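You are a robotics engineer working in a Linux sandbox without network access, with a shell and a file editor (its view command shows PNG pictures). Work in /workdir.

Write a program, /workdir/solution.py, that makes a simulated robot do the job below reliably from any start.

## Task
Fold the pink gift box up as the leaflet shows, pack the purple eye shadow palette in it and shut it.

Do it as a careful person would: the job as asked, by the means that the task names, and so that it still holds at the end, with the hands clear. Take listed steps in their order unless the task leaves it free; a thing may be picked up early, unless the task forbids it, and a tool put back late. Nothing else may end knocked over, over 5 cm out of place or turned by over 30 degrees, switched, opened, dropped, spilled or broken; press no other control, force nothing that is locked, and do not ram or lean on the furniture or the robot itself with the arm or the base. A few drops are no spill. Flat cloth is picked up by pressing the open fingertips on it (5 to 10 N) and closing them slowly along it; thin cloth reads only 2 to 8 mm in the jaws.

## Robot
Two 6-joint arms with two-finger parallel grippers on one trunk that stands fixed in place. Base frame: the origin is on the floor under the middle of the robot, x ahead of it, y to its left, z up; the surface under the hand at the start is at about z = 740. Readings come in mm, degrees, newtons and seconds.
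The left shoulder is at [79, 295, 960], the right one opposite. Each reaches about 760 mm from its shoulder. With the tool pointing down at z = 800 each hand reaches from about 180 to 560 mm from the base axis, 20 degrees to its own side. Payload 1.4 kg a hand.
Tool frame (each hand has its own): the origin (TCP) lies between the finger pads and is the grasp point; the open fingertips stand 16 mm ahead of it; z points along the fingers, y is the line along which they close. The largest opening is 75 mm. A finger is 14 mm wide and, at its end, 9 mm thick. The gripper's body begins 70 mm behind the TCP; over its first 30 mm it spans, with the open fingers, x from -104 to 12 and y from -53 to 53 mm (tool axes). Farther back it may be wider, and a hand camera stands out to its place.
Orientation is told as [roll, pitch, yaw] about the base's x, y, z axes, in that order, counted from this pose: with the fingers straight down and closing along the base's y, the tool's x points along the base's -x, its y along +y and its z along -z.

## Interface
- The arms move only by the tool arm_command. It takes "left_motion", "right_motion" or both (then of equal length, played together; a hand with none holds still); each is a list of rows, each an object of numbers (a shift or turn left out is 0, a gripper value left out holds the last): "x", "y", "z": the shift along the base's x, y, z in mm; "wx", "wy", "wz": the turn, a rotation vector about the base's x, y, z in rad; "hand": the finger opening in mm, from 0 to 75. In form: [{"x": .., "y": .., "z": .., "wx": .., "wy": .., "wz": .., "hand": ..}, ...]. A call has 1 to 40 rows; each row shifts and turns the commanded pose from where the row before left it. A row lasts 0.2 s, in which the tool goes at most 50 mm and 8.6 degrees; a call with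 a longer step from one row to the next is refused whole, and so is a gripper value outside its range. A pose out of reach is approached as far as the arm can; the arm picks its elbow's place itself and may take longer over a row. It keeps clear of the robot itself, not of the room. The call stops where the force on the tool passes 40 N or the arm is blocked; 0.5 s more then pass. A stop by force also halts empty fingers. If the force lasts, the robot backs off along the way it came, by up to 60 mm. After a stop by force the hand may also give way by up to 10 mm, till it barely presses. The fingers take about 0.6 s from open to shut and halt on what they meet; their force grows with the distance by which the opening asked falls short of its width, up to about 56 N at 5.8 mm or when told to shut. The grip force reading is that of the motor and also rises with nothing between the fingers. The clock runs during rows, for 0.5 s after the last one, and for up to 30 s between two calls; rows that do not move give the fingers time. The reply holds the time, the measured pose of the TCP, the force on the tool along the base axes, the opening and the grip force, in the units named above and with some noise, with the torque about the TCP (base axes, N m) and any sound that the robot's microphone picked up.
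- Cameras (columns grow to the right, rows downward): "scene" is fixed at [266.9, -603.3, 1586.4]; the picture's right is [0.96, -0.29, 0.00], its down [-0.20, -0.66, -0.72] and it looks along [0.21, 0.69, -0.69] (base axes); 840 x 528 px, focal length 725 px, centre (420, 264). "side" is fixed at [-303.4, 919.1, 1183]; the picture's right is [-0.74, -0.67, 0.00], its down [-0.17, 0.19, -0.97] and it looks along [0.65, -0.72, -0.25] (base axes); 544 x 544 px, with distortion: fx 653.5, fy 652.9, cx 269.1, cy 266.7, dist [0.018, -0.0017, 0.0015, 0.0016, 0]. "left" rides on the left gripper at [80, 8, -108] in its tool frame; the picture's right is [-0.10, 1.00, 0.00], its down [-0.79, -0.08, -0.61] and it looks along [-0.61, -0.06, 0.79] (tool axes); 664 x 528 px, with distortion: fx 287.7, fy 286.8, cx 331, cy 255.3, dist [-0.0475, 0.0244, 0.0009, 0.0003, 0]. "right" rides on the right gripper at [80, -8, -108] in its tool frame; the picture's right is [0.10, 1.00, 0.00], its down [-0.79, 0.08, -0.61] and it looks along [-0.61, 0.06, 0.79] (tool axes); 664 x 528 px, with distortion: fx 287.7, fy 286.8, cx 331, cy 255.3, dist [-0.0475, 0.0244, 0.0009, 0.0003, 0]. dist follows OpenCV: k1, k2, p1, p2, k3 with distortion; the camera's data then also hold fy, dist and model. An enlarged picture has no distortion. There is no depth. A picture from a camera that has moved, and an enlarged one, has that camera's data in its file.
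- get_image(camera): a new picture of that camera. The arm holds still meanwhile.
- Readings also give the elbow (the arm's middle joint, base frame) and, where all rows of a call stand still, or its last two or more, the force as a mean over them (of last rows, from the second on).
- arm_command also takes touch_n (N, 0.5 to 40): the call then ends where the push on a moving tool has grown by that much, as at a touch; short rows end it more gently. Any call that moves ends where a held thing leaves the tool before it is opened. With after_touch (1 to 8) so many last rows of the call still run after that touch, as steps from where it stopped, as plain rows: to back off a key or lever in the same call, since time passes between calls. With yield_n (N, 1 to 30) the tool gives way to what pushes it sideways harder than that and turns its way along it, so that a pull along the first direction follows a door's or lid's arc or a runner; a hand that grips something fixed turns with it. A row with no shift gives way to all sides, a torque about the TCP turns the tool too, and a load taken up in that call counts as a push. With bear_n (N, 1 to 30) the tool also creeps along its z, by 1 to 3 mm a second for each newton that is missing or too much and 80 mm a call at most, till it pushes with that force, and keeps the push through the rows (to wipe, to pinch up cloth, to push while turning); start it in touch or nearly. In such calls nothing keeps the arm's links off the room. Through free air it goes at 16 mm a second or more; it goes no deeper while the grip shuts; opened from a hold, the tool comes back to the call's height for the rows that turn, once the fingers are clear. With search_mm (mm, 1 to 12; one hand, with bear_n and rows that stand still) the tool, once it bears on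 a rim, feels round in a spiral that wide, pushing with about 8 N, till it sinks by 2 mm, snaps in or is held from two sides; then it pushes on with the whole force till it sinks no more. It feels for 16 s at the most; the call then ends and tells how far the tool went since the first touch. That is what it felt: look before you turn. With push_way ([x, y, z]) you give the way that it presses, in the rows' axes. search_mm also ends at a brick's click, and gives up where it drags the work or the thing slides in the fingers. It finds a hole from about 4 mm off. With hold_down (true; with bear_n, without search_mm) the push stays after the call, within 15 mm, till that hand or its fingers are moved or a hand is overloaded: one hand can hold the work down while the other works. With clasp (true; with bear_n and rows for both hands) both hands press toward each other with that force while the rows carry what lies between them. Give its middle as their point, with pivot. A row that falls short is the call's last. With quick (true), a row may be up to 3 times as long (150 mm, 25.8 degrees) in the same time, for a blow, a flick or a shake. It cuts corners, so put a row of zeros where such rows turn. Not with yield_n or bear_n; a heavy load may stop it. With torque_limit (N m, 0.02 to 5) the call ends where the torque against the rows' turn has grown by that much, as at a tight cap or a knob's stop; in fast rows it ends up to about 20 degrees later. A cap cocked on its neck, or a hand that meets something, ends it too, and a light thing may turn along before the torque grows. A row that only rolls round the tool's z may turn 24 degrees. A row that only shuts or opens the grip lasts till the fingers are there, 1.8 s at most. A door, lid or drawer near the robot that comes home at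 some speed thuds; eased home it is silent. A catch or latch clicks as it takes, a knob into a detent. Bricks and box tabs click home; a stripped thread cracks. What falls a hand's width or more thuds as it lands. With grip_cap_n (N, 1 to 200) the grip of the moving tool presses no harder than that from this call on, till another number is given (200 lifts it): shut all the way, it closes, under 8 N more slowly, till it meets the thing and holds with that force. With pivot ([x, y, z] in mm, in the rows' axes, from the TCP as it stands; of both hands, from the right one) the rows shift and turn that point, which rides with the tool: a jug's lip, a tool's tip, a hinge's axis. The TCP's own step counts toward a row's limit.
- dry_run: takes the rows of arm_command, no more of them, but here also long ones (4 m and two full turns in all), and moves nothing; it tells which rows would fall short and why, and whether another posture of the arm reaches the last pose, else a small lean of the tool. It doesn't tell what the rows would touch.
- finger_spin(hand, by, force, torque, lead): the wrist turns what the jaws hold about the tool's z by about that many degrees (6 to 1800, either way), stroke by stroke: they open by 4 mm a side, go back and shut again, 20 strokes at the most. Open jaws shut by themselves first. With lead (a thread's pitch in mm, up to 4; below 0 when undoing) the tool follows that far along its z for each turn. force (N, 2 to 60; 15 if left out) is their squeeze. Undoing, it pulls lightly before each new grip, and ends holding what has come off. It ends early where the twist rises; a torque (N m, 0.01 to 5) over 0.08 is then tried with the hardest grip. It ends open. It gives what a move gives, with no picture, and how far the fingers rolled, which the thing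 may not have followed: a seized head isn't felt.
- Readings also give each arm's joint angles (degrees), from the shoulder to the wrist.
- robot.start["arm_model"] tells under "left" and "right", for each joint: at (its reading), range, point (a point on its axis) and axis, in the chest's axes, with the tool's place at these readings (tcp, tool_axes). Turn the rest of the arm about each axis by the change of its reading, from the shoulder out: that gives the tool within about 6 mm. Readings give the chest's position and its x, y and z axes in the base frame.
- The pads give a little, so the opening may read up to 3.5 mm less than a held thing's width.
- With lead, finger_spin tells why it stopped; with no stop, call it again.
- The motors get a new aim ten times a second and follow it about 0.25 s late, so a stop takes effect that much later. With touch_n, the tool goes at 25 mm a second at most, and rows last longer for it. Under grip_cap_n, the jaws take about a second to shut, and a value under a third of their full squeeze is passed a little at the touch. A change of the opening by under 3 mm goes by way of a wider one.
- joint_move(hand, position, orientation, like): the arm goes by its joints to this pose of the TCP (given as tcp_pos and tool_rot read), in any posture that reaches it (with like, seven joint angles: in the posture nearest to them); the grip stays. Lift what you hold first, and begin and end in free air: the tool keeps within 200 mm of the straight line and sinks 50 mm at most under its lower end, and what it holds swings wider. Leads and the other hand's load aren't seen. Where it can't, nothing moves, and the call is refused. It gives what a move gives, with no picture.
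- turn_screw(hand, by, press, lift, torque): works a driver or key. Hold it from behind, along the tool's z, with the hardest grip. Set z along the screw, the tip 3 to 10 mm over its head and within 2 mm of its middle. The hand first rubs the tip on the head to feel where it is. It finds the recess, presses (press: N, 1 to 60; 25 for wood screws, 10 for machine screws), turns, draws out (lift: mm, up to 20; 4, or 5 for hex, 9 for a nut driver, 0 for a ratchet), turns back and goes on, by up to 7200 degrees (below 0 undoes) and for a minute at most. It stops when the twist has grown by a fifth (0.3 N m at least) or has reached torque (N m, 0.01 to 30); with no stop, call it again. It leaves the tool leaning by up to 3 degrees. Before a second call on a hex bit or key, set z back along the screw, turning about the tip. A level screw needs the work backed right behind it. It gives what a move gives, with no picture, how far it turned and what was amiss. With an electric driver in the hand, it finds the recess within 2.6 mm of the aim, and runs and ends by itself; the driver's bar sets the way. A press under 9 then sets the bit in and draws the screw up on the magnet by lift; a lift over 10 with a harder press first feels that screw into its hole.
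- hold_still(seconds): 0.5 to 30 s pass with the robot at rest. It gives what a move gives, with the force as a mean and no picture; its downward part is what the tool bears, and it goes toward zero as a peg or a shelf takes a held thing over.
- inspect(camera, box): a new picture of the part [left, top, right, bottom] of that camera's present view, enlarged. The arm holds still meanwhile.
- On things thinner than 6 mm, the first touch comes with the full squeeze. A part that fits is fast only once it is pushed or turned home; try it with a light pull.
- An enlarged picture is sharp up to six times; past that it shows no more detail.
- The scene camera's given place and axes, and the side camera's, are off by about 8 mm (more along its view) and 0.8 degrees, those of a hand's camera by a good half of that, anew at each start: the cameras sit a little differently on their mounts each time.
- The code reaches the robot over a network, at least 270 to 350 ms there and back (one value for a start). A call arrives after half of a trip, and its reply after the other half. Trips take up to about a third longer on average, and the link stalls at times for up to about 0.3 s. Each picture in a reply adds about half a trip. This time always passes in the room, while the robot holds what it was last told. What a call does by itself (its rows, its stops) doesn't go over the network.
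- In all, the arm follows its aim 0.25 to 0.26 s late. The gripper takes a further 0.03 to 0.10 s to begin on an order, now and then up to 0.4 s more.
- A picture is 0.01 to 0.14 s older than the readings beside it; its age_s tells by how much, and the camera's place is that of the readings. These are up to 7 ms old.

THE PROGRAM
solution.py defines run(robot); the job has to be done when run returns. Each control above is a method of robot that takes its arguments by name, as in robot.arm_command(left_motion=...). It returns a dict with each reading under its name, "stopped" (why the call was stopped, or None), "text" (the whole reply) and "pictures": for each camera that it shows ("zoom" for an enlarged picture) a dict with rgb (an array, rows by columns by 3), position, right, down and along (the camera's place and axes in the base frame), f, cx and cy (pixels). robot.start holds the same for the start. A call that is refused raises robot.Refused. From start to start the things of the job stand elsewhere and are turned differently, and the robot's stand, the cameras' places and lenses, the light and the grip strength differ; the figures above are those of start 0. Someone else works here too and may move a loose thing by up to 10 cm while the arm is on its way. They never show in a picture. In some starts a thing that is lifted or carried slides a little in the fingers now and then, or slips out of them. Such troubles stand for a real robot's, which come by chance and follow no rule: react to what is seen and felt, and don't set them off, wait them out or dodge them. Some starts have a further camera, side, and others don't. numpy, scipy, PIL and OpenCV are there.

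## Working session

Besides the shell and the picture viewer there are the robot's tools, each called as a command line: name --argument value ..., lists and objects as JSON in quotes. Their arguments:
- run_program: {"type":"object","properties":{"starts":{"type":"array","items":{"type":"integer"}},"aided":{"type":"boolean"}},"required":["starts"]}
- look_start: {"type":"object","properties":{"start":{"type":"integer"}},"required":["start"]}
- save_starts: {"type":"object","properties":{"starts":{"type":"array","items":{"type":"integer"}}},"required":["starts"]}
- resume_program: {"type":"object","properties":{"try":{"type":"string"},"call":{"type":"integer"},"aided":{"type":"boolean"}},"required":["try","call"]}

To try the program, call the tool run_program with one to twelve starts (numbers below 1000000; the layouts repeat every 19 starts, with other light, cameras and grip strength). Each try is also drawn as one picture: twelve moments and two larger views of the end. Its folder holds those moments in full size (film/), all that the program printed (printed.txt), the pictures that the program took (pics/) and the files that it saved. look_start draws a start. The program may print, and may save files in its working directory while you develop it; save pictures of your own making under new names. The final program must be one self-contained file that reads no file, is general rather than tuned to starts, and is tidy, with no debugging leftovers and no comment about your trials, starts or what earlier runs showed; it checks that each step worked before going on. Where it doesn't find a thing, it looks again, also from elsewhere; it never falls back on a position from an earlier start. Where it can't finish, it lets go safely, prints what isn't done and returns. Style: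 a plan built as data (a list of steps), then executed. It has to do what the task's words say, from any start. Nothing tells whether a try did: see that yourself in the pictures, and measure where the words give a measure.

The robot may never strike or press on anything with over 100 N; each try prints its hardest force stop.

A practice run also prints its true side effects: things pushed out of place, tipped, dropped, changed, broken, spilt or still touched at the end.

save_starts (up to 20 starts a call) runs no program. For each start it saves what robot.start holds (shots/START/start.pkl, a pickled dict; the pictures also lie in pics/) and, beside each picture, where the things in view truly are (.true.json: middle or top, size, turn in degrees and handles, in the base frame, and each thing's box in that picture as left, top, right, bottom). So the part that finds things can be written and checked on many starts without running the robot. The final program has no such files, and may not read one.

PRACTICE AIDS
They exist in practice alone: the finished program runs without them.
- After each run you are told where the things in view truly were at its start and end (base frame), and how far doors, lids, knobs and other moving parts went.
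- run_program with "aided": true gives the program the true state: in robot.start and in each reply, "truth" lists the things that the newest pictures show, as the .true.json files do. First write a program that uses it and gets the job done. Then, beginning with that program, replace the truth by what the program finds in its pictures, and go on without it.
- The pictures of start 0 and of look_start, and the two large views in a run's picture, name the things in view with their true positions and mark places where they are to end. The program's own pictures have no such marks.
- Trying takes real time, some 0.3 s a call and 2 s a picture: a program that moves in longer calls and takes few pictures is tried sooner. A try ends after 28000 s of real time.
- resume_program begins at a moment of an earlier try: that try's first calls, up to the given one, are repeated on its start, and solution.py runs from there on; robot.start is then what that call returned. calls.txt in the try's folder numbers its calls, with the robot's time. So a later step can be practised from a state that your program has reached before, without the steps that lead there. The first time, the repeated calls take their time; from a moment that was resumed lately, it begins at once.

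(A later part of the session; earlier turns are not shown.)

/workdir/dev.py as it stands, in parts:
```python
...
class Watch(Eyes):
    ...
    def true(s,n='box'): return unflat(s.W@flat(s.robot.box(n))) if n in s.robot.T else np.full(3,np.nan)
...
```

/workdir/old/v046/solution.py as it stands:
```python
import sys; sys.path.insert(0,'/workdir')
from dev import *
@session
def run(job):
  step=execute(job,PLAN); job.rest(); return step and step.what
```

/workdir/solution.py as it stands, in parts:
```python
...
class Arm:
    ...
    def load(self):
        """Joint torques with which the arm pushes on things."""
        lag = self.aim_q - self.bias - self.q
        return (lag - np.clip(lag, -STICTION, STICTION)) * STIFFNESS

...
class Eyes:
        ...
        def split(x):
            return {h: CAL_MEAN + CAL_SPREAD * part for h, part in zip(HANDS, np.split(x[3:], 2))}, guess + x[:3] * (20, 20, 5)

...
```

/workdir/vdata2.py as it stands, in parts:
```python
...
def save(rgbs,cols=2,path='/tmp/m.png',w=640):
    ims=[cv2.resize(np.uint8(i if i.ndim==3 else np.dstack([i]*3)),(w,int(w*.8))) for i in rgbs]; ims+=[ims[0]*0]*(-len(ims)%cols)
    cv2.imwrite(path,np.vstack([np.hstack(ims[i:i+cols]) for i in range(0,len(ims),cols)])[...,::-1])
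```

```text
truly, at the end (base frame, mm): pink gift box middle [379.0, 33.0, 741.0], turned -4.0 degrees; purple eye shadow palette middle [370.0, 29.0, 752.0], turned -5.0 degrees; pink gift box inside top [379.0, 35.0, 743.0], turned -4.0 degrees; folded lilac t-shirt middle [519.0, -334.0, 769.0], turned -89.0 degrees; folded lilac t-shirt middle [536.0, -329.0, 749.0], turned -91.0 degrees; pink gift box wall top middle [375.0, -20.0, 785.0], turned to 87.1 degrees (shut 90.0, open 0.0); pink gift box left back ear middle [331.0, 91.0, 763.0], turned to 89.3 degrees (shut 90.0, open 0.0); pink gift box back wall middle [383.0, 91.0, 763.0], turned to 87.1 degrees (shut 90.0, open 0.0); pink gift box front wall middle [375.0, -23.0, 763.0], turned to 89.3 degrees (shut 90.0, open 0.0); pink gift box left front ear middle [325.0, -16.0, 763.0], turned to 89.5 degrees (shut 90.0, open 0.0); pink gift box inner wall middle [375.0, -16.0, 764.0], turned to 91.9 degrees (shut 90.0, open 0.0); pink gift box right back ear middle [435.0, 83.0, 763.0], turned to 89.3 degrees (shut 90.0, open 0.0); pink gift box lid flap middle [375.0, -12.0, 766.0], turned to 85.6 degrees (shut 90.0, open 0.0); pink gift box right front ear middle [424.0, -24.0, 763.0], turned to 89.5 degrees (shut 90.0, open 0.0); pink gift box lid middle [379.0, 40.0, 784.0], turned to 93.9 degrees (shut 90.0, open 0.0); pink gift box left lid wing middle [307.0, 44.0, 768.0], turned to 89.5 degrees (shut 90.0, open 0.0)
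truly, parts that move: pink gift box left back ear turns from 90 (shut) to 0 (open) degrees: 0 at the start, -7.4 to 154.7 on the way, 89.3 at the end; pink gift box left side turns from 90 (shut) to 0 (open) degrees: -0 at the start, -0 to 137.9 on the way, 89.3 at the end; pink gift box left lid wing turns from 90 (shut) to 0 (open) degrees: 0 at the start, 0 to 152.2 on the way, 89.5 at the end; pink gift box left front ear turns from 90 (shut) to 0 (open) degrees: -0 at the start, -7.4 to 134.1 on the way, 89.5 at the end; pink gift box back wall turns from 90 (shut) to 0 (open) degrees: -0 at the start, -2.1 to 90.6 on the way, 87.1 at the end; pink gift box lid turns from 90 (shut) to 0 (open) degrees: -0 at the start, -1.6 to 94 on the way, 93.9 at the end; pink gift box front wall turns from 90 (shut) to 0 (open) degrees: -0 at the start, -1.4 to 90.4 on the way, 89.3 at the end; pink gift box wall top turns from 90 (shut) to 0 (open) degrees: -0 at the start, -0.2 to 96.7 on the way, 87.1 at the end
pack the palette: the fingers do not hold the palette
The box is folded, the palette is in it and the lid is shut.

start 268: the program ran to its end; ended at 1772 s after 656 calls; force stops 1, the hardest at 40 N; side effects: none; picture: runs/063_start268/film.png
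truly, at the start (base frame, mm): pink gift box middle [491.0, 48.0, 741.0], turned -30.0 degrees; purple eye shadow palette middle [400.0, -135.0, 749.0], turned -95.0 degrees; pink gift box inside top [492.0, 50.0, 743.0], turned -30.0 degrees; pink gift box inner wall middle [426.0, -62.0, 741.0], turned to 0.0 degrees (shut 90.0, open 0.0); pink gift box wall top middle [438.0, -41.0, 741.0], turned to -0.0 degrees (shut 90.0, open 0.0); pink gift box left front ear middle [366.0, 29.0, 741.0], turned to -0.0 degrees (shut 90.0, open 0.0); pink gift box front wall middle [451.0, -19.0, 741.0], turned to -0.0 degrees (shut 90.0, open 0.0); pink gift box left side middle [406.0, 98.0, 741.0], turned to -0.0 degrees (shut 90.0, open 0.0); pink gift box left back ear middle [446.0, 165.0, 741.0], turned to 0.0 degrees (shut 90.0, open 0.0); pink gift box right front ear middle [534.0, -71.0, 741.0], turned to -0.0 degrees (shut 90.0, open 0.0); pink gift box left lid wing middle [493.0, 225.0, 741.0], turned to 0.0 degrees (shut 90.0, open 0.0); pink gift box back wall middle [530.0, 116.0, 741.0], turned to -0.0 degrees (shut 90.0, open 0.0); pink gift box right side middle [575.0, -1.0, 741.0], turned to -0.0 degrees (shut 90.0, open 0.0); folded lilac t-shirt middle [469.0, -384.0, 769.0], turned -89.0 degrees; pink gift box lid middle [567.0, 179.0, 741.0], turned to -0.0 degrees (shut 90.0, open 0.0); folded lilac t-shirt middle [486.0, -379.0, 749.0], turned -91.0 degrees
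truly, at the end (base frame, mm): pink gift box middle [385.0, 76.0, 741.0], turned -4.0 degrees; purple eye shadow palette middle [421.0, -162.0, 749.0], turned -179.0 degrees; pink gift box inside top [385.0, 78.0, 743.0], turned -4.0 degrees; pink gift box lid flap middle [400.0, 295.0, 742.0], turned to 1.0 degrees (shut 90.0, open 0.0); pink gift box left lid wing middle [308.0, 236.0, 742.0], turned to 0.9 degrees (shut 90.0, open 0.0); pink gift box lid middle [395.0, 227.0, 742.0], turned to 0.1 degrees (shut 90.0, open 0.0); folded lilac t-shirt middle [469.0, -384.0, 769.0], turned -89.0 degrees; pink gift box left back ear middle [332.0, 133.0, 767.0], turned to 89.5 degrees (shut 90.0, open 0.0); pink gift box right lid wing middle [483.0, 223.0, 742.0], turned to 0.5 degrees (shut 90.0, open 0.0); pink gift box back wall middle [390.0, 154.0, 742.0], turned to 0.0 degrees (shut 90.0, open 0.0); folded lilac t-shirt middle [486.0, -379.0, 749.0], turned -91.0 degrees; pink gift box right back ear middle [445.0, 126.0, 767.0], turned to 87.2 degrees (shut 90.0, open 0.0); pink gift box wall top middle [379.0, -6.0, 780.0], turned to 23.6 degrees (shut 90.0, open 0.0); pink gift box left side middle [304.0, 82.0, 763.0], turned to 79.9 degrees (shut 90.0, open 0.0); pink gift box inner wall middle [380.0, 12.0, 791.0], turned to 79.3 degrees (shut 90.0, open 0.0); pink gift box front wall middle [380.0, 7.0, 759.0], turned to 54.0 degrees (shut 90.0, open 0.0)
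truly, parts that move: pink gift box inner wall turns from 90 (shut) to 0 (open) degrees: 0 at the start, 0 to 133.5 on the way, 79.3 at the end; pink gift box wall top turns from 90 (shut) to 0 (open) degrees: -0 at the start, -2 to 95.7 on the way, 23.6 at the end; pink gift box left front ear turns from 90 (shut) to 0 (open) degrees: -0 at the start, -8.9 to 135.3 on the way, 80.2 at the end; pink gift box front wall turns from 90 (shut) to 0 (open) degrees: -0 at the start, -0.7 to 93.8 on the way, 54 at the end; pink gift box left side turns from 90 (shut) to 0 (open) degrees: -0 at the start, -0 to 138.7 on the way, 79.9 at the end; pink gift box left back ear turns from 90 (shut) to 0 (open) degrees: 0 at the start, -8.9 to 155.5 on the way, 89.5 at the end; pink gift box right front ear turns from 90 (shut) to 0 (open) degrees: -0 at the start, -5.2 to 133.3 on the way, 80.1 at the end; pink gift box left lid wing turns from 90 (shut) to 0 (open) degrees: 0 at the start, 0 to 1 on the way, 0.9 at the end
roll the front wall over the ears and click it home: a move was stopped
roll the front wall over the ears and click it home: a move was stopped
roll the front wall over the ears and click it home: a move was stopped
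roll the front wall over the ears and click it home: a move was stopped
roll the front wall over the ears and click it home: a move was stopped
roll the front wall over the ears and click it home: a move was stopped
roll the front wall over the ears and click it home: a move was stopped
roll the front wall over the ears and click it home: a move was stopped
roll the front wall over the ears and click it home: a move was stopped
roll the front wall over the ears and click it home: a move was stopped
roll the front wall over the ears and click it home: a move was stopped
Stopped, because it did not work in 18 tries. Not done: roll the front wall over the ears and click it home; stand the back wall up; fold the right wing in; fold the left wing in; fold the flap in; pack the palette; shut the lid.

start 269: the program ran to its end; ended at 1451 s after 519 calls; force stops 2, the hardest at 40 N; side effects: none; picture: runs/063_start269/film.png
truly, at the start (base frame, mm): pink gift box middle [273.0, 123.0, 741.0], turned -31.0 degrees; purple eye shadow palette middle [321.0, -181.0, 749.0], turned 144.0 degrees; pink gift box inside top [274.0, 125.0, 743.0], turned -31.0 degrees; pink gift box back wall middle [313.0, 190.0, 741.0], turned to -0.0 degrees (shut 90.0, open 0.0); pink gift box lid middle [351.0, 253.0, 741.0], turned to -0.0 degrees (shut 90.0, open 0.0); pink gift box right front ear middle [315.0, 4.0, 741.0], turned to -0.0 degrees (shut 90.0, open 0.0); pink gift box inner wall middle [207.0, 14.0, 741.0], turned to 0.0 degrees (shut 90.0, open 0.0); pink gift box wall top middle [219.0, 35.0, 741.0], turned to -0.0 degrees (shut 90.0, open 0.0); pink gift box right lid wing middle [427.0, 209.0, 741.0], turned to 0.0 degrees (shut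 90.0, open 0.0); pink gift box right back ear middle [397.0, 139.0, 741.0], turned to 0.0 degrees (shut 90.0, open 0.0); pink gift box front wall middle [232.0, 56.0, 741.0], turned to -0.0 degrees (shut 90.0, open 0.0); pink gift box left lid wing middle [277.0, 300.0, 741.0], turned to 0.0 degrees (shut 90.0, open 0.0); pink gift box left back ear middle [229.0, 240.0, 741.0], turned to 0.0 degrees (shut 90.0, open 0.0); pink gift box lid flap middle [386.0, 311.0, 741.0], turned to 0.0 degrees (shut 90.0, open 0.0); pink gift box right side middle [357.0, 72.0, 741.0], turned to -0.0 degrees (shut 90.0, open 0.0); pink gift box left side middle [189.0, 174.0, 741.0], turned to -0.0 degrees (shut 90.0, open 0.0)
truly, at the end (base frame, mm): pink gift box middle [381.0, 35.0, 741.0], turned -4.0 degrees; purple eye shadow palette middle [377.0, 37.0, 752.0], turned -5.0 degrees; pink gift box inside top [381.0, 37.0, 743.0], turned -4.0 degrees; folded lilac t-shirt middle [369.0, -434.0, 769.0], turned -89.0 degrees; lilac t-shirt middle [448.0, 548.0, 788.0]; folded lilac t-shirt middle [386.0, -429.0, 749.0], turned -91.0 degrees; white washing basket middle [425.0, 540.0, 785.0], turned 180.0 degrees; pink gift box left back ear middle [332.0, 92.0, 763.0], turned to 89.4 degrees (shut 90.0, open 0.0); pink gift box back wall middle [385.0, 93.0, 763.0], turned to 87.1 degrees (shut 90.0, open 0.0); pink gift box wall top middle [377.0, -18.0, 785.0], turned to 88.9 degrees (shut 90.0, open 0.0); pink gift box right back ear middle [437.0, 85.0, 763.0], turned to 89.4 degrees (shut 90.0, open 0.0); pink gift box front wall middle [376.0, -22.0, 763.0], turned to 89.3 degrees (shut 90.0, open 0.0); pink gift box left front ear middle [327.0, -15.0, 763.0], turned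 to 89.5 degrees (shut 90.0, open 0.0); pink gift box lid middle [381.0, 42.0, 783.0], turned to 94.1 degrees (shut 90.0, open 0.0); pink gift box inner wall middle [377.0, -15.0, 763.0], turned to 90.1 degrees (shut 90.0, open 0.0); pink gift box lid flap middle [377.0, -10.0, 765.0], turned to 85.4 degrees (shut 90.0, open 0.0)
truly, parts that move: pink gift box back wall turns from 90 (shut) to 0 (open) degrees: -0 at the start, -1.1 to 90.6 on the way, 87.1 at the end; pink gift box lid turns from 90 (shut) to 0 (open) degrees: -0 at the start, -1.1 to 94.2 on the way, 94.1 at the end; pink gift box right front ear turns from 90 (shut) to 0 (open) degrees: -0 at the start, -4.1 to 132.6 on the way, 89.5 at the end; pink gift box inner wall turns from 90 (shut) to 0 (open) degrees: 0 at the start, 0 to 109.3 on the way, 90.1 at the end; pink gift box wall top turns from 90 (shut) to 0 (open) degrees: -0 at the start, -0.3 to 97 on the way, 88.9 at the end; pink gift box right lid wing turns from 90 (shut) to 0 (open) degrees: 0 at the start, -0.3 to 152.2 on the way, 89.8 at the end; pink gift box right back ear turns from 90 (shut) to 0 (open) degrees: 0 at the start, -4.1 to 151.4 on the way, 89.4 at the end; pink gift box front wall turns from 90 (shut) to 0 (open) degrees: -0 at the start, -0.1 to 90.6 on the way, 89.3 at the end
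fold the first side up: a move was stopped
raise the front wall: a move was stopped
The box is folded, the palette is in it and the lid is shut.

start 270: the program ran to its end; ended at 1284 s after 450 calls; force stops 0; side effects: none; picture: runs/063_start270/film.png
truly, at the start (base frame, mm): pink gift box middle [513.0, 2.0, 741.0], turned 29.0 degrees; purple eye shadow palette middle [430.0, -174.0, 749.0], turned 120.0 degrees; pink gift box inside top [512.0, 4.0, 743.0], turned 29.0 degrees; pink gift box left lid wing middle [362.0, 95.0, 741.0], turned to 0.0 degrees (shut 90.0, open 0.0); pink gift box left back ear middle [389.0, 23.0, 741.0], turned to 0.0 degrees (shut 90.0, open 0.0); pink gift box lid middle [439.0, 135.0, 741.0], turned to -0.0 degrees (shut 90.0, open 0.0); pink gift box lid flap middle [406.0, 195.0, 741.0], turned to 0.0 degrees (shut 90.0, open 0.0); pink gift box back wall middle [475.0, 71.0, 741.0], turned to -0.0 degrees (shut 90.0, open 0.0); pink gift box left side middle [427.0, -45.0, 741.0], turned to -0.0 degrees (shut 90.0, open 0.0); pink gift box right lid wing middle [515.0, 179.0, 741.0], turned to 0.0 degrees (shut 90.0, open 0.0); pink gift box right back ear middle [561.0, 118.0, 741.0], turned to 0.0 degrees (shut 90.0, open 0.0); pink gift box left front ear middle [466.0, -115.0, 741.0], turned to -0.0 degrees (shut 90.0, open 0.0); folded lilac t-shirt middle [469.0, -484.0, 769.0], turned -89.0 degrees; pink gift box front wall middle [550.0, -66.0, 741.0], turned to -0.0 degrees (shut 90.0, open 0.0); pink gift box right side middle [598.0, 50.0, 741.0], turned to -0.0 degrees (shut 90.0, open 0.0); folded lilac t-shirt middle [486.0, -479.0, 749.0], turned -91.0 degrees
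truly, at the end (base frame, mm): pink gift box middle [392.0, 44.0, 741.0], turned -3.0 degrees; purple eye shadow palette middle [391.0, 44.0, 752.0], turned -3.0 degrees; pink gift box inside top [392.0, 46.0, 743.0], turned -3.0 degrees; pink gift box left back ear middle [342.0, 100.0, 763.0], turned to 89.3 degrees (shut 90.0, open 0.0); pink gift box back wall middle [394.0, 102.0, 763.0], turned to 87.1 degrees (shut 90.0, open 0.0); lilac t-shirt middle [547.0, 498.0, 788.0]; white washing basket middle [525.0, 490.0, 785.0], turned -180.0 degrees; pink gift box right back ear middle [446.0, 95.0, 763.0], turned to 89.3 degrees (shut 90.0, open 0.0); pink gift box wall top middle [389.0, -10.0, 785.0], turned to 88.9 degrees (shut 90.0, open 0.0); pink gift box lid middle [392.0, 51.0, 784.0], turned to 93.8 degrees (shut 90.0, open 0.0); folded lilac t-shirt middle [469.0, -484.0, 769.0], turned -89.0 degrees; pink gift box left lid wing middle [320.0, 52.0, 768.0], turned to 89.6 degrees (shut 90.0, open 0.0); pink gift box left front ear middle [340.0, -7.0, 763.0], turned to 89.5 degrees (shut 90.0, open 0.0); pink gift box front wall middle [389.0, -13.0, 763.0], turned to 89.3 degrees (shut 90.0, open 0.0); pink gift box inner wall middle [389.0, -6.0, 763.0], turned to 90.1 degrees (shut 90.0, open 0.0); pink gift box left side middle [315.0, 47.0, 763.0], turned to 89.3 degrees (shut 90.0, open 0.0)
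truly, parts that move: pink gift box left lid wing turns from 90 (shut) to 0 (open) degrees: 0 at the start, 0 to 152.4 on the way, 89.6 at the end; pink gift box left back ear turns from 90 (shut) to 0 (open) degrees: 0 at the start, -6.2 to 154.7 on the way, 89.3 at the end; pink gift box lid turns from 90 (shut) to 0 (open) degrees: -0 at the start, -0.7 to 93.9 on the way, 93.8 at the end; pink gift box lid flap turns from 90 (shut) to 0 (open) degrees: 0 at the start, -8 to 139.3 on the way, 85.7 at the end; pink gift box back wall turns from 90 (shut) to 0 (open) degrees: -0 at the start, -2.4 to 90.6 on the way, 87.1 at the end; pink gift box left side turns from 90 (shut) to 0 (open) degrees: -0 at the start, -0 to 138.2 on the way, 89.3 at the end; pink gift box right lid wing turns from 90 (shut) to 0 (open) degrees: 0 at the start, -1.7 to 152 on the way, 89.5 at the end; pink gift box right back ear turns from 90 (shut) to 0 (open) degrees: 0 at the start, -4.1 to 152.5 on the way, 89.3 at the end
The box is folded, the palette is in it and the lid is shut.

start 271: the program ran to its end; ended at 1370 s after 481 calls; force stops 0; side effects: none; picture: runs/063_start271/film.png
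truly, at the start (base frame, mm): pink gift box middle [384.0, 36.0, 741.0], turned 40.0 degrees; purple eye shadow palette middle [224.0, -192.0, 749.0], turned 172.0 degrees; pink gift box inside top [383.0, 37.0, 743.0], turned 40.0 degrees; pink gift box back wall middle [334.0, 96.0, 741.0], turned to -0.0 degrees (shut 90.0, open 0.0); pink gift box lid middle [288.0, 152.0, 741.0], turned to -0.0 degrees (shut 90.0, open 0.0); pink gift box left back ear middle [259.0, 33.0, 741.0], turned to 0.0 degrees (shut 90.0, open 0.0); pink gift box left lid wing middle [219.0, 98.0, 741.0], turned to 0.0 degrees (shut 90.0, open 0.0); pink gift box right back ear middle [410.0, 158.0, 741.0], turned to 0.0 degrees (shut 90.0, open 0.0); pink gift box right lid wing middle [353.0, 210.0, 741.0], turned to 0.0 degrees (shut 90.0, open 0.0); pink gift box lid flap middle [244.0, 205.0, 741.0], turned to 0.0 degrees (shut 90.0, open 0.0); pink gift box left side middle [309.0, -27.0, 741.0], turned to -0.0 degrees (shut 90.0, open 0.0); pink gift box right side middle [460.0, 99.0, 741.0], turned to -0.0 degrees (shut 90.0, open 0.0); pink gift box front wall middle [434.0, -24.0, 741.0], turned to -0.0 degrees (shut 90.0, open 0.0); pink gift box left front ear middle [360.0, -89.0, 741.0], turned to -0.0 degrees (shut 90.0, open 0.0); pink gift box wall top middle [450.0, -44.0, 741.0], turned to -0.0 degrees (shut 90.0, open 0.0); pink gift box right front ear middle [511.0, 37.0, 741.0], turned to -0.0 degrees (shut 90.0, open 0.0)
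truly, at the end (base frame, mm): pink gift box middle [379.0, 42.0, 741.0], turned -7.0 degrees; purple eye shadow palette middle [377.0, 44.0, 752.0], turned 173.0 degrees; pink gift box inside top [379.0, 44.0, 743.0], turned -7.0 degrees; folded lilac t-shirt middle [369.0, -434.0, 769.0], turned -89.0 degrees; lilac t-shirt middle [448.0, 548.0, 788.0]; white washing basket middle [425.0, 540.0, 785.0], turned 180.0 degrees; folded lilac t-shirt middle [386.0, -429.0, 749.0], turned -91.0 degrees; pink gift box left back ear middle [333.0, 102.0, 763.0], turned to 89.4 degrees (shut 90.0, open 0.0); pink gift box back wall middle [386.0, 100.0, 763.0], turned to 87.1 degrees (shut 90.0, open 0.0); pink gift box wall top middle [372.0, -11.0, 785.0], turned to 88.0 degrees (shut 90.0, open 0.0); pink gift box right back ear middle [437.0, 89.0, 763.0], turned to 89.3 degrees (shut 90.0, open 0.0); pink gift box lid middle [380.0, 50.0, 783.0], turned to 94.0 degrees (shut 90.0, open 0.0); pink gift box left lid wing middle [308.0, 56.0, 768.0], turned to 89.9 degrees (shut 90.0, open 0.0); pink gift box front wall middle [372.0, -14.0, 763.0], turned to 89.3 degrees (shut 90.0, open 0.0); pink gift box left front ear middle [323.0, -5.0, 763.0], turned to 89.5 degrees (shut 90.0, open 0.0); pink gift box inner wall middle [373.0, -7.0, 764.0], turned to 91.0 degrees (shut 90.0, open 0.0)
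truly, parts that move: pink gift box back wall turns from 90 (shut) to 0 (open) degrees: -0 at the start, -0.8 to 90.6 on the way, 87.1 at the end; pink gift box lid turns from 90 (shut) to 0 (open) degrees: -0 at the start, -1.1 to 94.1 on the way, 94 at the end; pink gift box left back ear turns from 90 (shut) to 0 (open) degrees: 0 at the start, -7.3 to 155.4 on the way, 89.4 at the end; pink gift box left lid wing turns from 90 (shut) to 0 (open) degrees: 0 at the start, 0 to 152.3 on the way, 89.9 at the end; pink gift box right back ear turns from 90 (shut) to 0 (open) degrees: 0 at the start, -6.5 to 152.4 on the way, 89.3 at the end; pink gift box right lid wing turns from 90 (shut) to 0 (open) degrees: 0 at the start, -0.5 to 151.2 on the way, 89.2 at the end; pink gift box lid flap turns from 90 (shut) to 0 (open) degrees: 0 at the start, -10.6 to 139.4 on the way, 85.5 at the end; pink gift box left side turns from 90 (shut) to 0 (open) degrees: -0 at the start, -0 to 137.9 on the way, 89.3 at the end
The box is folded, the palette is in it and the lid is shut.

start 272: the program ran to its end; ended at 1421 s after 490 calls; force stops 0; side effects: none; picture: runs/063_start272/film.png
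truly, at the start (base frame, mm): pink gift box middle [334.0, 159.0, 741.0], turned -1.0 degrees; purple eye shadow palette middle [238.0, -63.0, 749.0], turned -179.0 degrees; pink gift box inside top [334.0, 161.0, 743.0], turned -1.0 degrees; pink gift box inner wall middle [332.0, 32.0, 741.0], turned to 0.0 degrees (shut 90.0, open 0.0); pink gift box back wall middle [334.0, 238.0, 741.0], turned to -0.0 degrees (shut 90.0, open 0.0); pink gift box wall top middle [332.0, 56.0, 741.0], turned to -0.0 degrees (shut 90.0, open 0.0); pink gift box left front ear middle [235.0, 80.0, 741.0], turned to -0.0 degrees (shut 90.0, open 0.0); pink gift box lid middle [335.0, 311.0, 741.0], turned to -0.0 degrees (shut 90.0, open 0.0); pink gift box left back ear middle [237.0, 238.0, 741.0], turned to 0.0 degrees (shut 90.0, open 0.0); pink gift box front wall middle [333.0, 81.0, 741.0], turned to -0.0 degrees (shut 90.0, open 0.0); pink gift box left lid wing middle [248.0, 314.0, 741.0], turned to 0.0 degrees (shut 90.0, open 0.0); pink gift box left side middle [235.0, 160.0, 741.0], turned to -0.0 degrees (shut 90.0, open 0.0); pink gift box right back ear middle [432.0, 236.0, 741.0], turned to 0.0 degrees (shut 90.0, open 0.0); pink gift box right lid wing middle [423.0, 312.0, 741.0], turned to 0.0 degrees (shut 90.0, open 0.0); pink gift box right side middle [432.0, 158.0, 741.0], turned to -0.0 degrees (shut 90.0, open 0.0); pink gift box lid flap middle [336.0, 379.0, 741.0], turned to 0.0 degrees (shut 90.0, open 0.0)
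truly, at the end (base frame, mm): pink gift box middle [403.0, 34.0, 741.0], turned -1.0 degrees; purple eye shadow palette middle [406.0, 40.0, 752.0], turned -1.0 degrees; pink gift box inside top [403.0, 36.0, 743.0], turned -1.0 degrees; folded lilac t-shirt middle [369.0, -384.0, 769.0], turned -89.0 degrees; folded lilac t-shirt middle [386.0, -379.0, 749.0], turned -91.0 degrees; pink gift box left back ear middle [351.0, 88.0, 763.0], turned to 89.3 degrees (shut 90.0, open 0.0); pink gift box back wall middle [404.0, 92.0, 763.0], turned to 87.1 degrees (shut 90.0, open 0.0); pink gift box wall top middle [402.0, -19.0, 785.0], turned to 88.7 degrees (shut 90.0, open 0.0); lilac t-shirt middle [447.0, 598.0, 788.0]; pink gift box right back ear middle [456.0, 87.0, 763.0], turned to 89.3 degrees (shut 90.0, open 0.0); pink gift box left front ear middle [352.0, -18.0, 763.0], turned to 89.5 degrees (shut 90.0, open 0.0); white washing basket middle [425.0, 590.0, 785.0], turned -180.0 degrees; pink gift box front wall middle [402.0, -23.0, 763.0], turned to 89.3 degrees (shut 90.0, open 0.0); pink gift box lid middle [403.0, 41.0, 783.0], turned to 94.1 degrees (shut 90.0, open 0.0); pink gift box inner wall middle [402.0, -16.0, 763.0], turned to 90.4 degrees (shut 90.0, open 0.0); pink gift box lid flap middle [402.0, -11.0, 765.0], turned to 85.4 degrees (shut 90.0, open 0.0)
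truly, parts that move: pink gift box inner wall turns from 90 (shut) to 0 (open) degrees: 0 at the start, -0.1 to 105.7 on the way, 90.4 at the end; pink gift box back wall turns from 90 (shut) to 0 (open) degrees: -0 at the start, -1.1 to 90.6 on the way, 87.1 at the end; pink gift box wall top turns from 90 (shut) to 0 (open) degrees: -0 at the start, -0.1 to 97.1 on the way, 88.7 at the end; pink gift box left front ear turns from 90 (shut) to 0 (open) degrees: -0 at the start, -7.3 to 133.2 on the way, 89.5 at the end; pink gift box lid turns from 90 (shut) to 0 (open) degrees: -0 at the start, -0.7 to 94.2 on the way, 94.1 at the end; pink gift box left back ear turns from 90 (shut) to 0 (open) degrees: 0 at the start, -7.2 to 154.5 on the way, 89.3 at the end; pink gift box front wall turns from 90 (shut) to 0 (open) degrees: -0 at the start, -1 to 91.1 on the way, 89.3 at the end; pink gift box left lid wing turns from 90 (shut) to 0 (open) degrees: 0 at the start, -0.6 to 152.6 on the way, 90 at the end
The box is folded, the palette is in it and the lid is shut.

start 273: the program ran to its end; ended at 1383 s after 489 calls; force stops 0; side effects: none; picture: runs/063_start273/film.png
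truly, at the start (base frame, mm): pink gift box middle [373.0, 186.0, 741.0], turned -96.0 degrees; purple eye shadow palette middle [352.0, -36.0, 749.0], turned 166.0 degrees; pink gift box inside top [374.0, 186.0, 743.0], turned -96.0 degrees; pink gift box front wall middle [295.0, 194.0, 741.0], turned to -0.0 degrees (shut 90.0, open 0.0); pink gift box left front ear middle [303.0, 292.0, 741.0], turned to -0.0 degrees (shut 90.0, open 0.0); pink gift box wall top middle [270.0, 197.0, 741.0], turned to -0.0 degrees (shut 90.0, open 0.0); pink gift box left side middle [383.0, 284.0, 741.0], turned to -0.0 degrees (shut 90.0, open 0.0); pink gift box inner wall middle [246.0, 199.0, 741.0], turned to 0.0 degrees (shut 90.0, open 0.0); pink gift box right front ear middle [283.0, 97.0, 741.0], turned to -0.0 degrees (shut 90.0, open 0.0); pink gift box right side middle [363.0, 88.0, 741.0], turned to -0.0 degrees (shut 90.0, open 0.0); pink gift box back wall middle [451.0, 178.0, 741.0], turned to -0.0 degrees (shut 90.0, open 0.0); pink gift box left back ear middle [460.0, 275.0, 741.0], turned to 0.0 degrees (shut 90.0, open 0.0); pink gift box right back ear middle [440.0, 81.0, 741.0], turned to 0.0 degrees (shut 90.0, open 0.0); pink gift box lid middle [523.0, 170.0, 741.0], turned to -0.0 degrees (shut 90.0, open 0.0); pink gift box left lid wing middle [535.0, 257.0, 741.0], turned to 0.0 degrees (shut 90.0, open 0.0); pink gift box right lid wing middle [517.0, 83.0, 741.0], turned to 0.0 degrees (shut 90.0, open 0.0)
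truly, at the end (base frame, mm): pink gift box middle [379.0, 41.0, 741.0], turned -7.0 degrees; purple eye shadow palette middle [370.0, 43.0, 752.0], turned 173.0 degrees; pink gift box inside top [379.0, 43.0, 743.0], turned -7.0 degrees; folded lilac t-shirt middle [379.0, -265.0, 769.0], turned -93.0 degrees; folded lilac t-shirt middle [397.0, -260.0, 749.0], turned -95.0 degrees; pink gift box left back ear middle [333.0, 100.0, 763.0], turned to 89.3 degrees (shut 90.0, open 0.0); pink gift box back wall middle [386.0, 98.0, 763.0], turned to 87.2 degrees (shut 90.0, open 0.0); pink gift box right back ear middle [437.0, 88.0, 763.0], turned to 89.3 degrees (shut 90.0, open 0.0); pink gift box lid middle [380.0, 48.0, 783.0], turned to 94.5 degrees (shut 90.0, open 0.0); pink gift box wall top middle [373.0, -12.0, 785.0], turned to 89.4 degrees (shut 90.0, open 0.0); pink gift box left lid wing middle [308.0, 54.0, 767.0], turned to 89.4 degrees (shut 90.0, open 0.0); pink gift box left side middle [303.0, 50.0, 763.0], turned to 89.5 degrees (shut 90.0, open 0.0); pink gift box front wall middle [372.0, -16.0, 763.0], turned to 89.3 degrees (shut 90.0, open 0.0); pink gift box left front ear middle [324.0, -6.0, 763.0], turned to 89.5 degrees (shut 90.0, open 0.0); pink gift box inner wall middle [373.0, -8.0, 763.0], turned to 89.7 degrees (shut 90.0, open 0.0); pink gift box lid flap middle [374.0, -4.0, 764.0], turned to 85.0 degrees (shut 90.0, open 0.0)
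truly, parts that move: pink gift box front wall turns from 90 (shut) to 0 (open) degrees: -0 at the start, -1.5 to 91.3 on the way, 89.3 at the end; pink gift box left front ear turns from 90 (shut) to 0 (open) degrees: -0 at the start, -5 to 133.8 on the way, 89.5 at the end; pink gift box wall top turns from 90 (shut) to 0 (open) degrees: -0 at the start, -0.2 to 97 on the way, 89.4 at the end; pink gift box left side turns from 90 (shut) to 0 (open) degrees: -0 at the start, -0 to 136.8 on the way, 89.5 at the end; pink gift box inner wall turns from 90 (shut) to 0 (open) degrees: 0 at the start, 0 to 109.2 on the way, 89.7 at the end; pink gift box right front ear turns from 90 (shut) to 0 (open) degrees: -0 at the start, -5.4 to 133.9 on the way, 89.5 at the end; pink gift box right side turns from 90 (shut) to 0 (open) degrees: -0 at the start, -0 to 137 on the way, 89.6 at the end; pink gift box back wall turns from 90 (shut) to 0 (open) degrees: -0 at the start, -0.3 to 90.6 on the way, 87.2 at the end
The box is folded, the palette is in it and the lid is shut.
```

```bash
cd /workdir && cmp solution.py old/sol_v4.py && echo same && wc -l solution.py && ls runs | tail -15 && grep -nE "open\(|pickle|np\.load|imread|imwrite|truth|\.save\(" solution.py
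```

```text
same
1853 solution.py
062_start241
062_start242
062_start250
063_start262
063_start263
063_start264
063_start265
063_start266
063_start267
063_start268
063_start269
063_start270
063_start271
063_start272
063_start273
```

View /workdir/runs/063_start268/film.png

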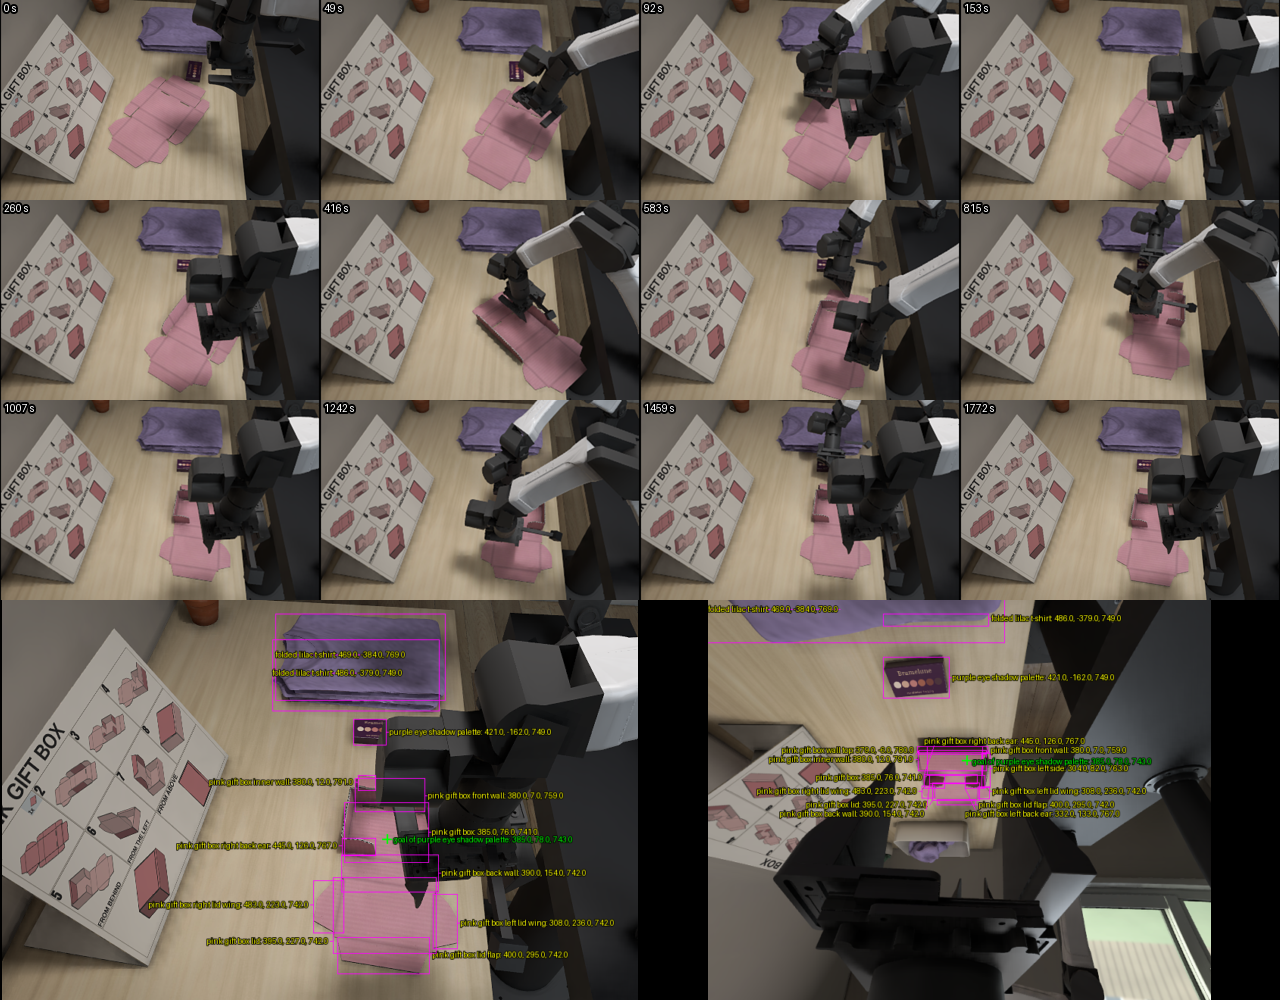

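View /workdir/runs/063_start267/film.png

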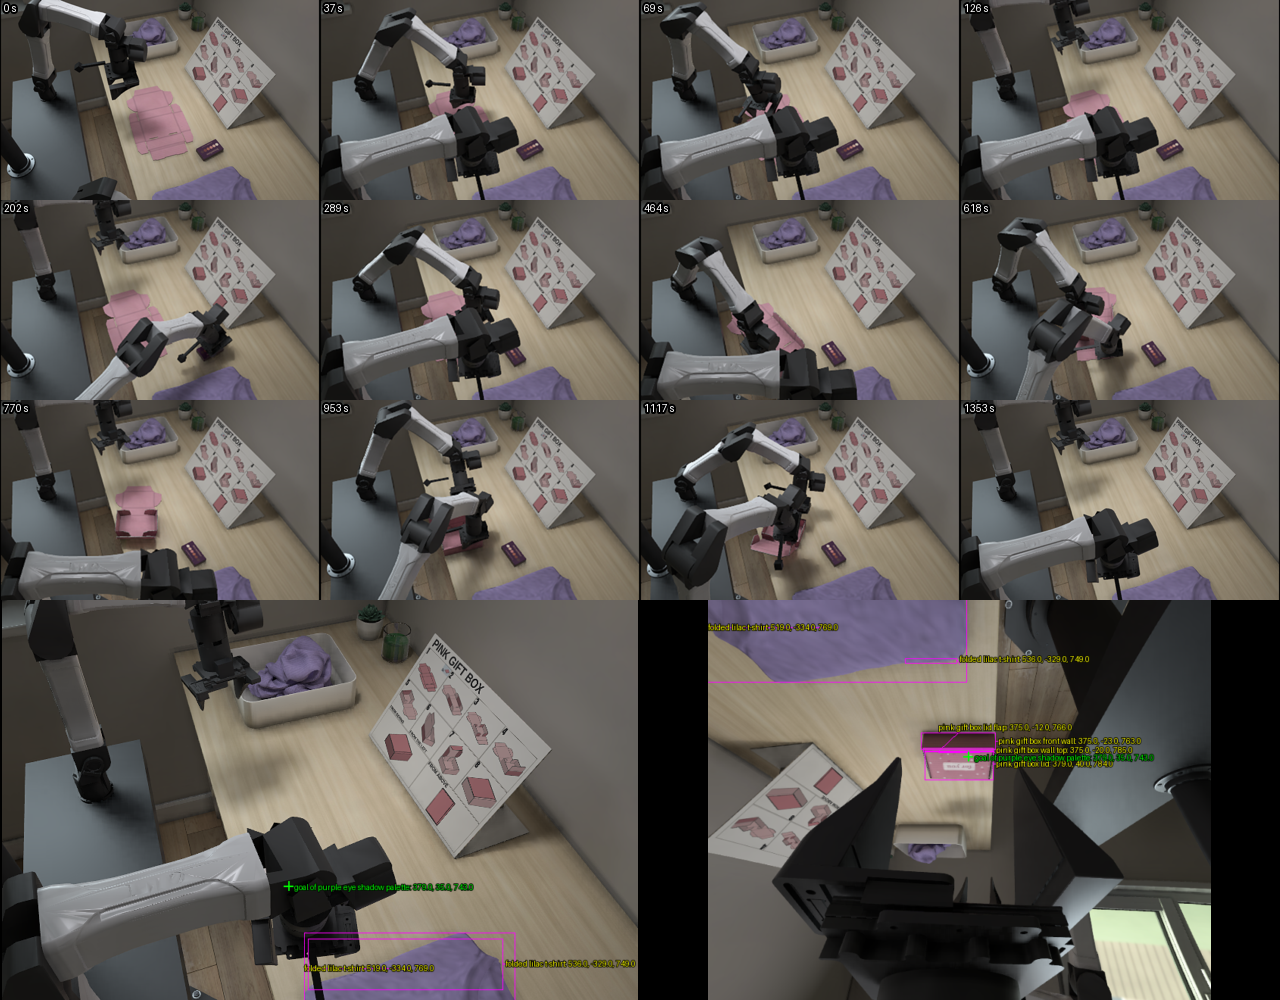

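View /workdir/runs/063_start273/film.png

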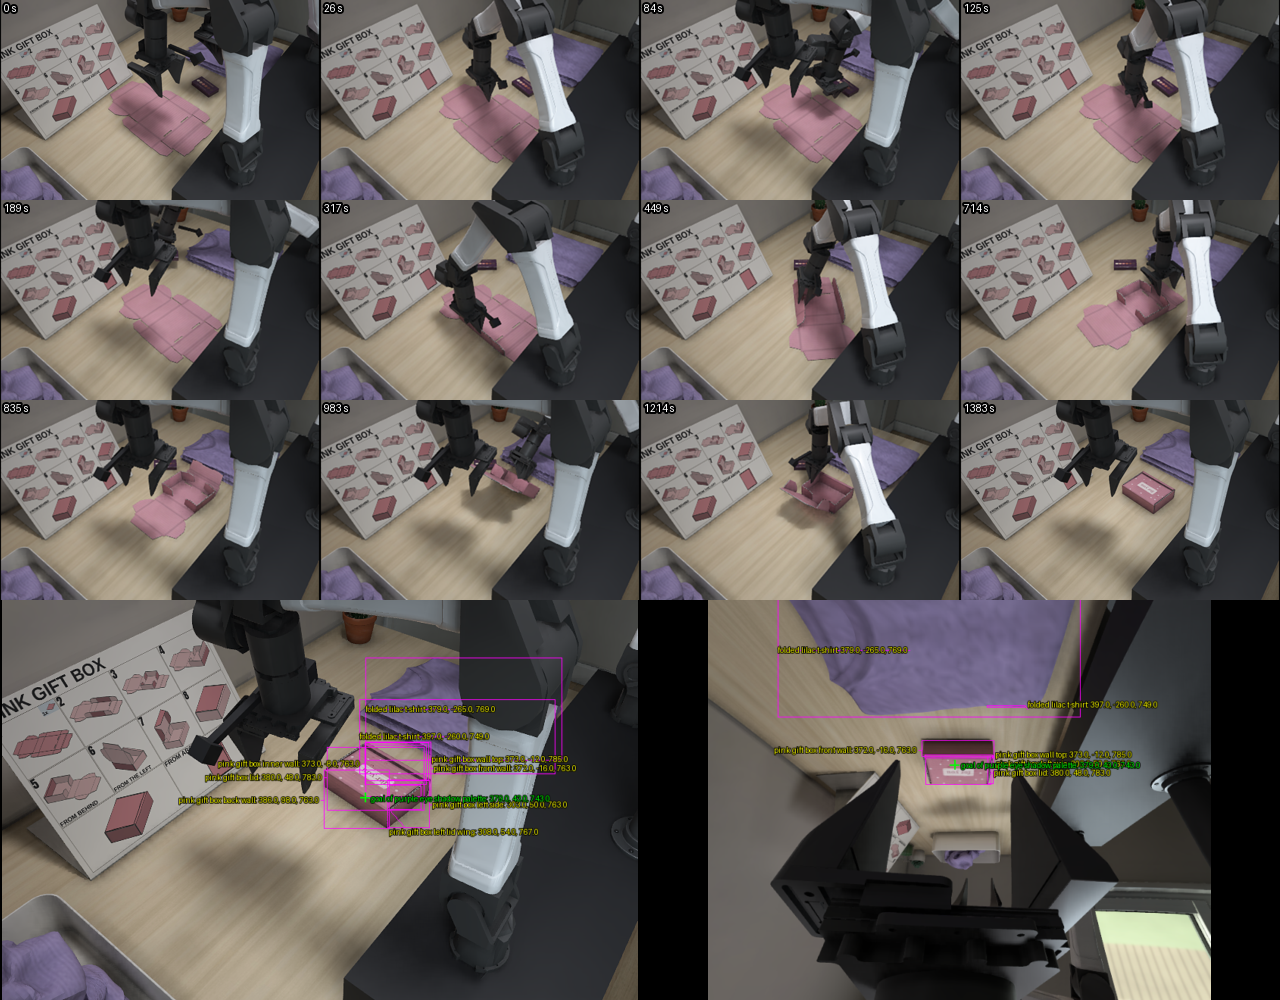

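```bash
cd /workdir && for s in 262 263 264 265 266 267 268 269 270 271 272 273; do echo "=== $s"; tail -n 12 runs/063_start$s/printed.txt | cut -c1-200; done; ls runs/063_start273 runs/063_start273/film
```

```text
=== 262
The box is folded, the palette is in it and the lid is shut.
=== 263
fold the first side up: a move was stopped
The box is folded, the palette is in it and the lid is shut.
=== 264
The box is folded, the palette is in it and the lid is shut.
=== 265
The box is folded, the palette is in it and the lid is shut.
=== 266
The box is folded, the palette is in it and the lid is shut.
=== 267
pack the palette: the fingers do not hold the palette
The box is folded, the palette is in it and the lid is shut.
=== 268
roll the front wall over the ears and click it home: a move was stopped
roll the front wall over the ears and click it home: a move was stopped
roll the front wall over the ears and click it home: a move was stopped
roll the front wall over the ears and click it home: a move was stopped
roll the front wall over the ears and click it home: a move was stopped
roll the front wall over the ears and click it home: a move was stopped
roll the front wall over the ears and click it home: a move was stopped
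roll the front wall over the ears and click it home: a move was stopped
roll the front wall over the ears and click it home: a move was stopped
roll the front wall over the ears and click it home: a move was stopped
roll the front wall over the ears and click it home: a move was stopped
Stopped, because it did not work in 18 tries. Not done: roll the front wall over the ears and click it home; stand the back wall up; fold the right wing in; fold the left wing in; fold the flap in; pa
=== 269
fold the first side up: a move was stopped
raise the front wall: a move was stopped
The box is folded, the palette is in it and the lid is shut.
=== 270
The box is folded, the palette is in it and the lid is shut.
=== 271
The box is folded, the palette is in it and the lid is shut.
=== 272
The box is folded, the palette is in it and the lid is shut.
=== 273
The box is folded, the palette is in it and the lid is shut.
runs/063_start273:
calls.txt
film
film.png
pics
printed.txt
solution.py

runs/063_start273/film:
00_0s.png
01_26s.png
02_84s.png
03_125s.png
04_189s.png
05_317s.png
06_449s.png
07_714s.png
08_835s.png
09_983s.png
10_1214s.png
11_1383s.png
```

save_starts --starts '[273]'

```text
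shots/273: start.pkl, pics/000_scene.true.json, pics/000_right.true.json, pics/000_left.true.json, pics/000_side.true.json
```

```bash
cd /workdir && cmp solution.py runs/063_start273/solution.py && echo "same as tried"; python - <<'E'
import json,glob
for f in sorted(glob.glob('shots/273/pics/*.true.json')):
    d=json.load(open(f))
    it = d if isinstance(d,list) else next(v for v in d.values() if isinstance(v,list))
    for t in it:
        if 'shirt' in json.dumps(t): print(f.split('/')[-1], json.dumps(t)[:260])
E
```

```text
same as tried
```

```bash
cd /workdir && ls shots/273/pics; head -c 1200 shots/273/pics/000_scene.true.json; echo; grep -l shirt shots/273/pics/*.json
```

```text
000_left.json
000_left.png
000_left.true.json
000_right.json
000_right.png
000_right.true.json
000_scene.json
000_scene.png
000_scene.true.json
000_side.json
000_side.png
000_side.true.json
{"time_s": 0.0, "things": [{"name": "pink gift box", "centre": [373.0, 186.0, 741.0], "size": [153.0, 113.0, 3.0], "yaw": -96.0, "tilt": 0, "foot_top_z": [740.0, 743.0], "box": [361, 264, 505, 373]}, {"name": "purple eye shadow palette", "centre": [352.0, -36.0, 749.0], "size": [96.0, 54.0, 18.0], "yaw": 166.0, "tilt": 0, "foot_top_z": [740.0, 758.0], "box": [503, 201, 576, 258]}, {"name": "pink gift box inside", "top": [374.0, 186.0, 743.0], "size": [126.0, 76.0], "yaw": -96.0}, {"name": "pink gift box front wall", "centre": [295.0, 194.0, 741.0], "moves": "turns", "axis": [0.1, 0.99, 0.0], "pivot": [316.0, 192.0, 741.0], "now": -0.0, "shut_open": [90.0, 0.0], "box": [425, 305, 532, 394]}, {"name": "pink gift box left front ear", "centre": [303.0, 292.0, 741.0], "handles": [[281.0, 285.0, 741.0]], "moves": "turns", "axis": [0.1, 0.99, 0.0], "pivot": [330.0, 290.0, 741.0], "now": -0.0, "shut_open":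 [90.0, 0.0], "box": [399, 372, 455, 413]}, {"name": "pink gift box wall top", "centre": [270.0, 197.0, 741.0], "moves": "turns", "axis": [0.1, 0.99, 0.0], "pivot": [274.0, 196.0, 741.0], "now": -0.0, "shut_open": [90.0, 0.0], "box": [453, 323, 534, 394]}, {"name": "pink gift box left sid
```

```bash
cd /workdir && python - <<'E'
from PIL import Image
import numpy as np
a=Image.open('runs/063_start273/film/00_0s.png').convert('RGB'); b=Image.open('runs/063_start273/film/11_1383s.png').convert('RGB')
print(a.size)
w,h=a.size
box=(int(w*.5),0,int(w*.95),int(h*.55))
ims=[Image.open('runs/063_start273/film/'+n).convert('RGB').crop(box) for n in ('00_0s.png','04_189s.png','06_449s.png','07_714s.png','09_983s.png','11_1383s.png')]
W,H=ims[0].size
o=Image.new('RGB',(W*3,H*2))
for i,m in enumerate(ims): o.paste(m,((i%3)*W,(i//3)*H))
o.save('/tmp/shirt273.png')
E
```

```text
(640, 400)
```

View /tmp/shirt273.png

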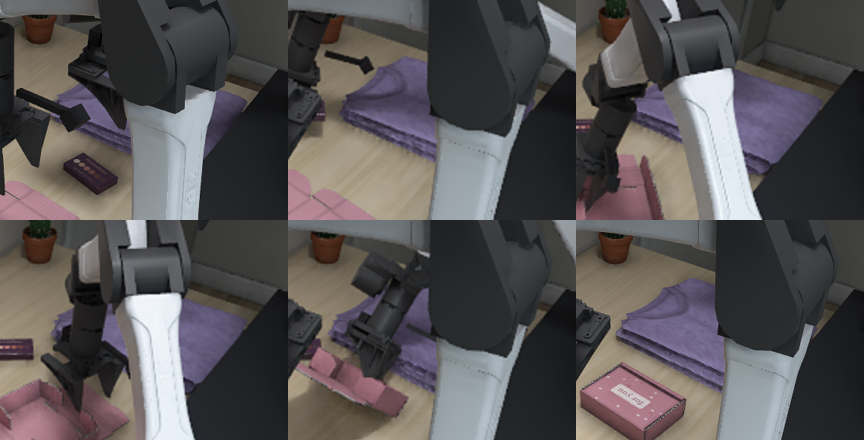

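```bash
cd /workdir && python - <<'E'
import json,glob
for f in sorted(glob.glob('shots/273/pics/*.true.json')):
    d=json.load(open(f))
    print(f, sorted({t['name'] for t in d['things'] if 'gift' not in t['name']}))
E
```

```text
shots/273/pics/000_left.true.json ['purple eye shadow palette']
shots/273/pics/000_right.true.json ['purple eye shadow palette']
shots/273/pics/000_scene.true.json ['purple eye shadow palette']
shots/273/pics/000_side.true.json ['purple eye shadow palette']
```

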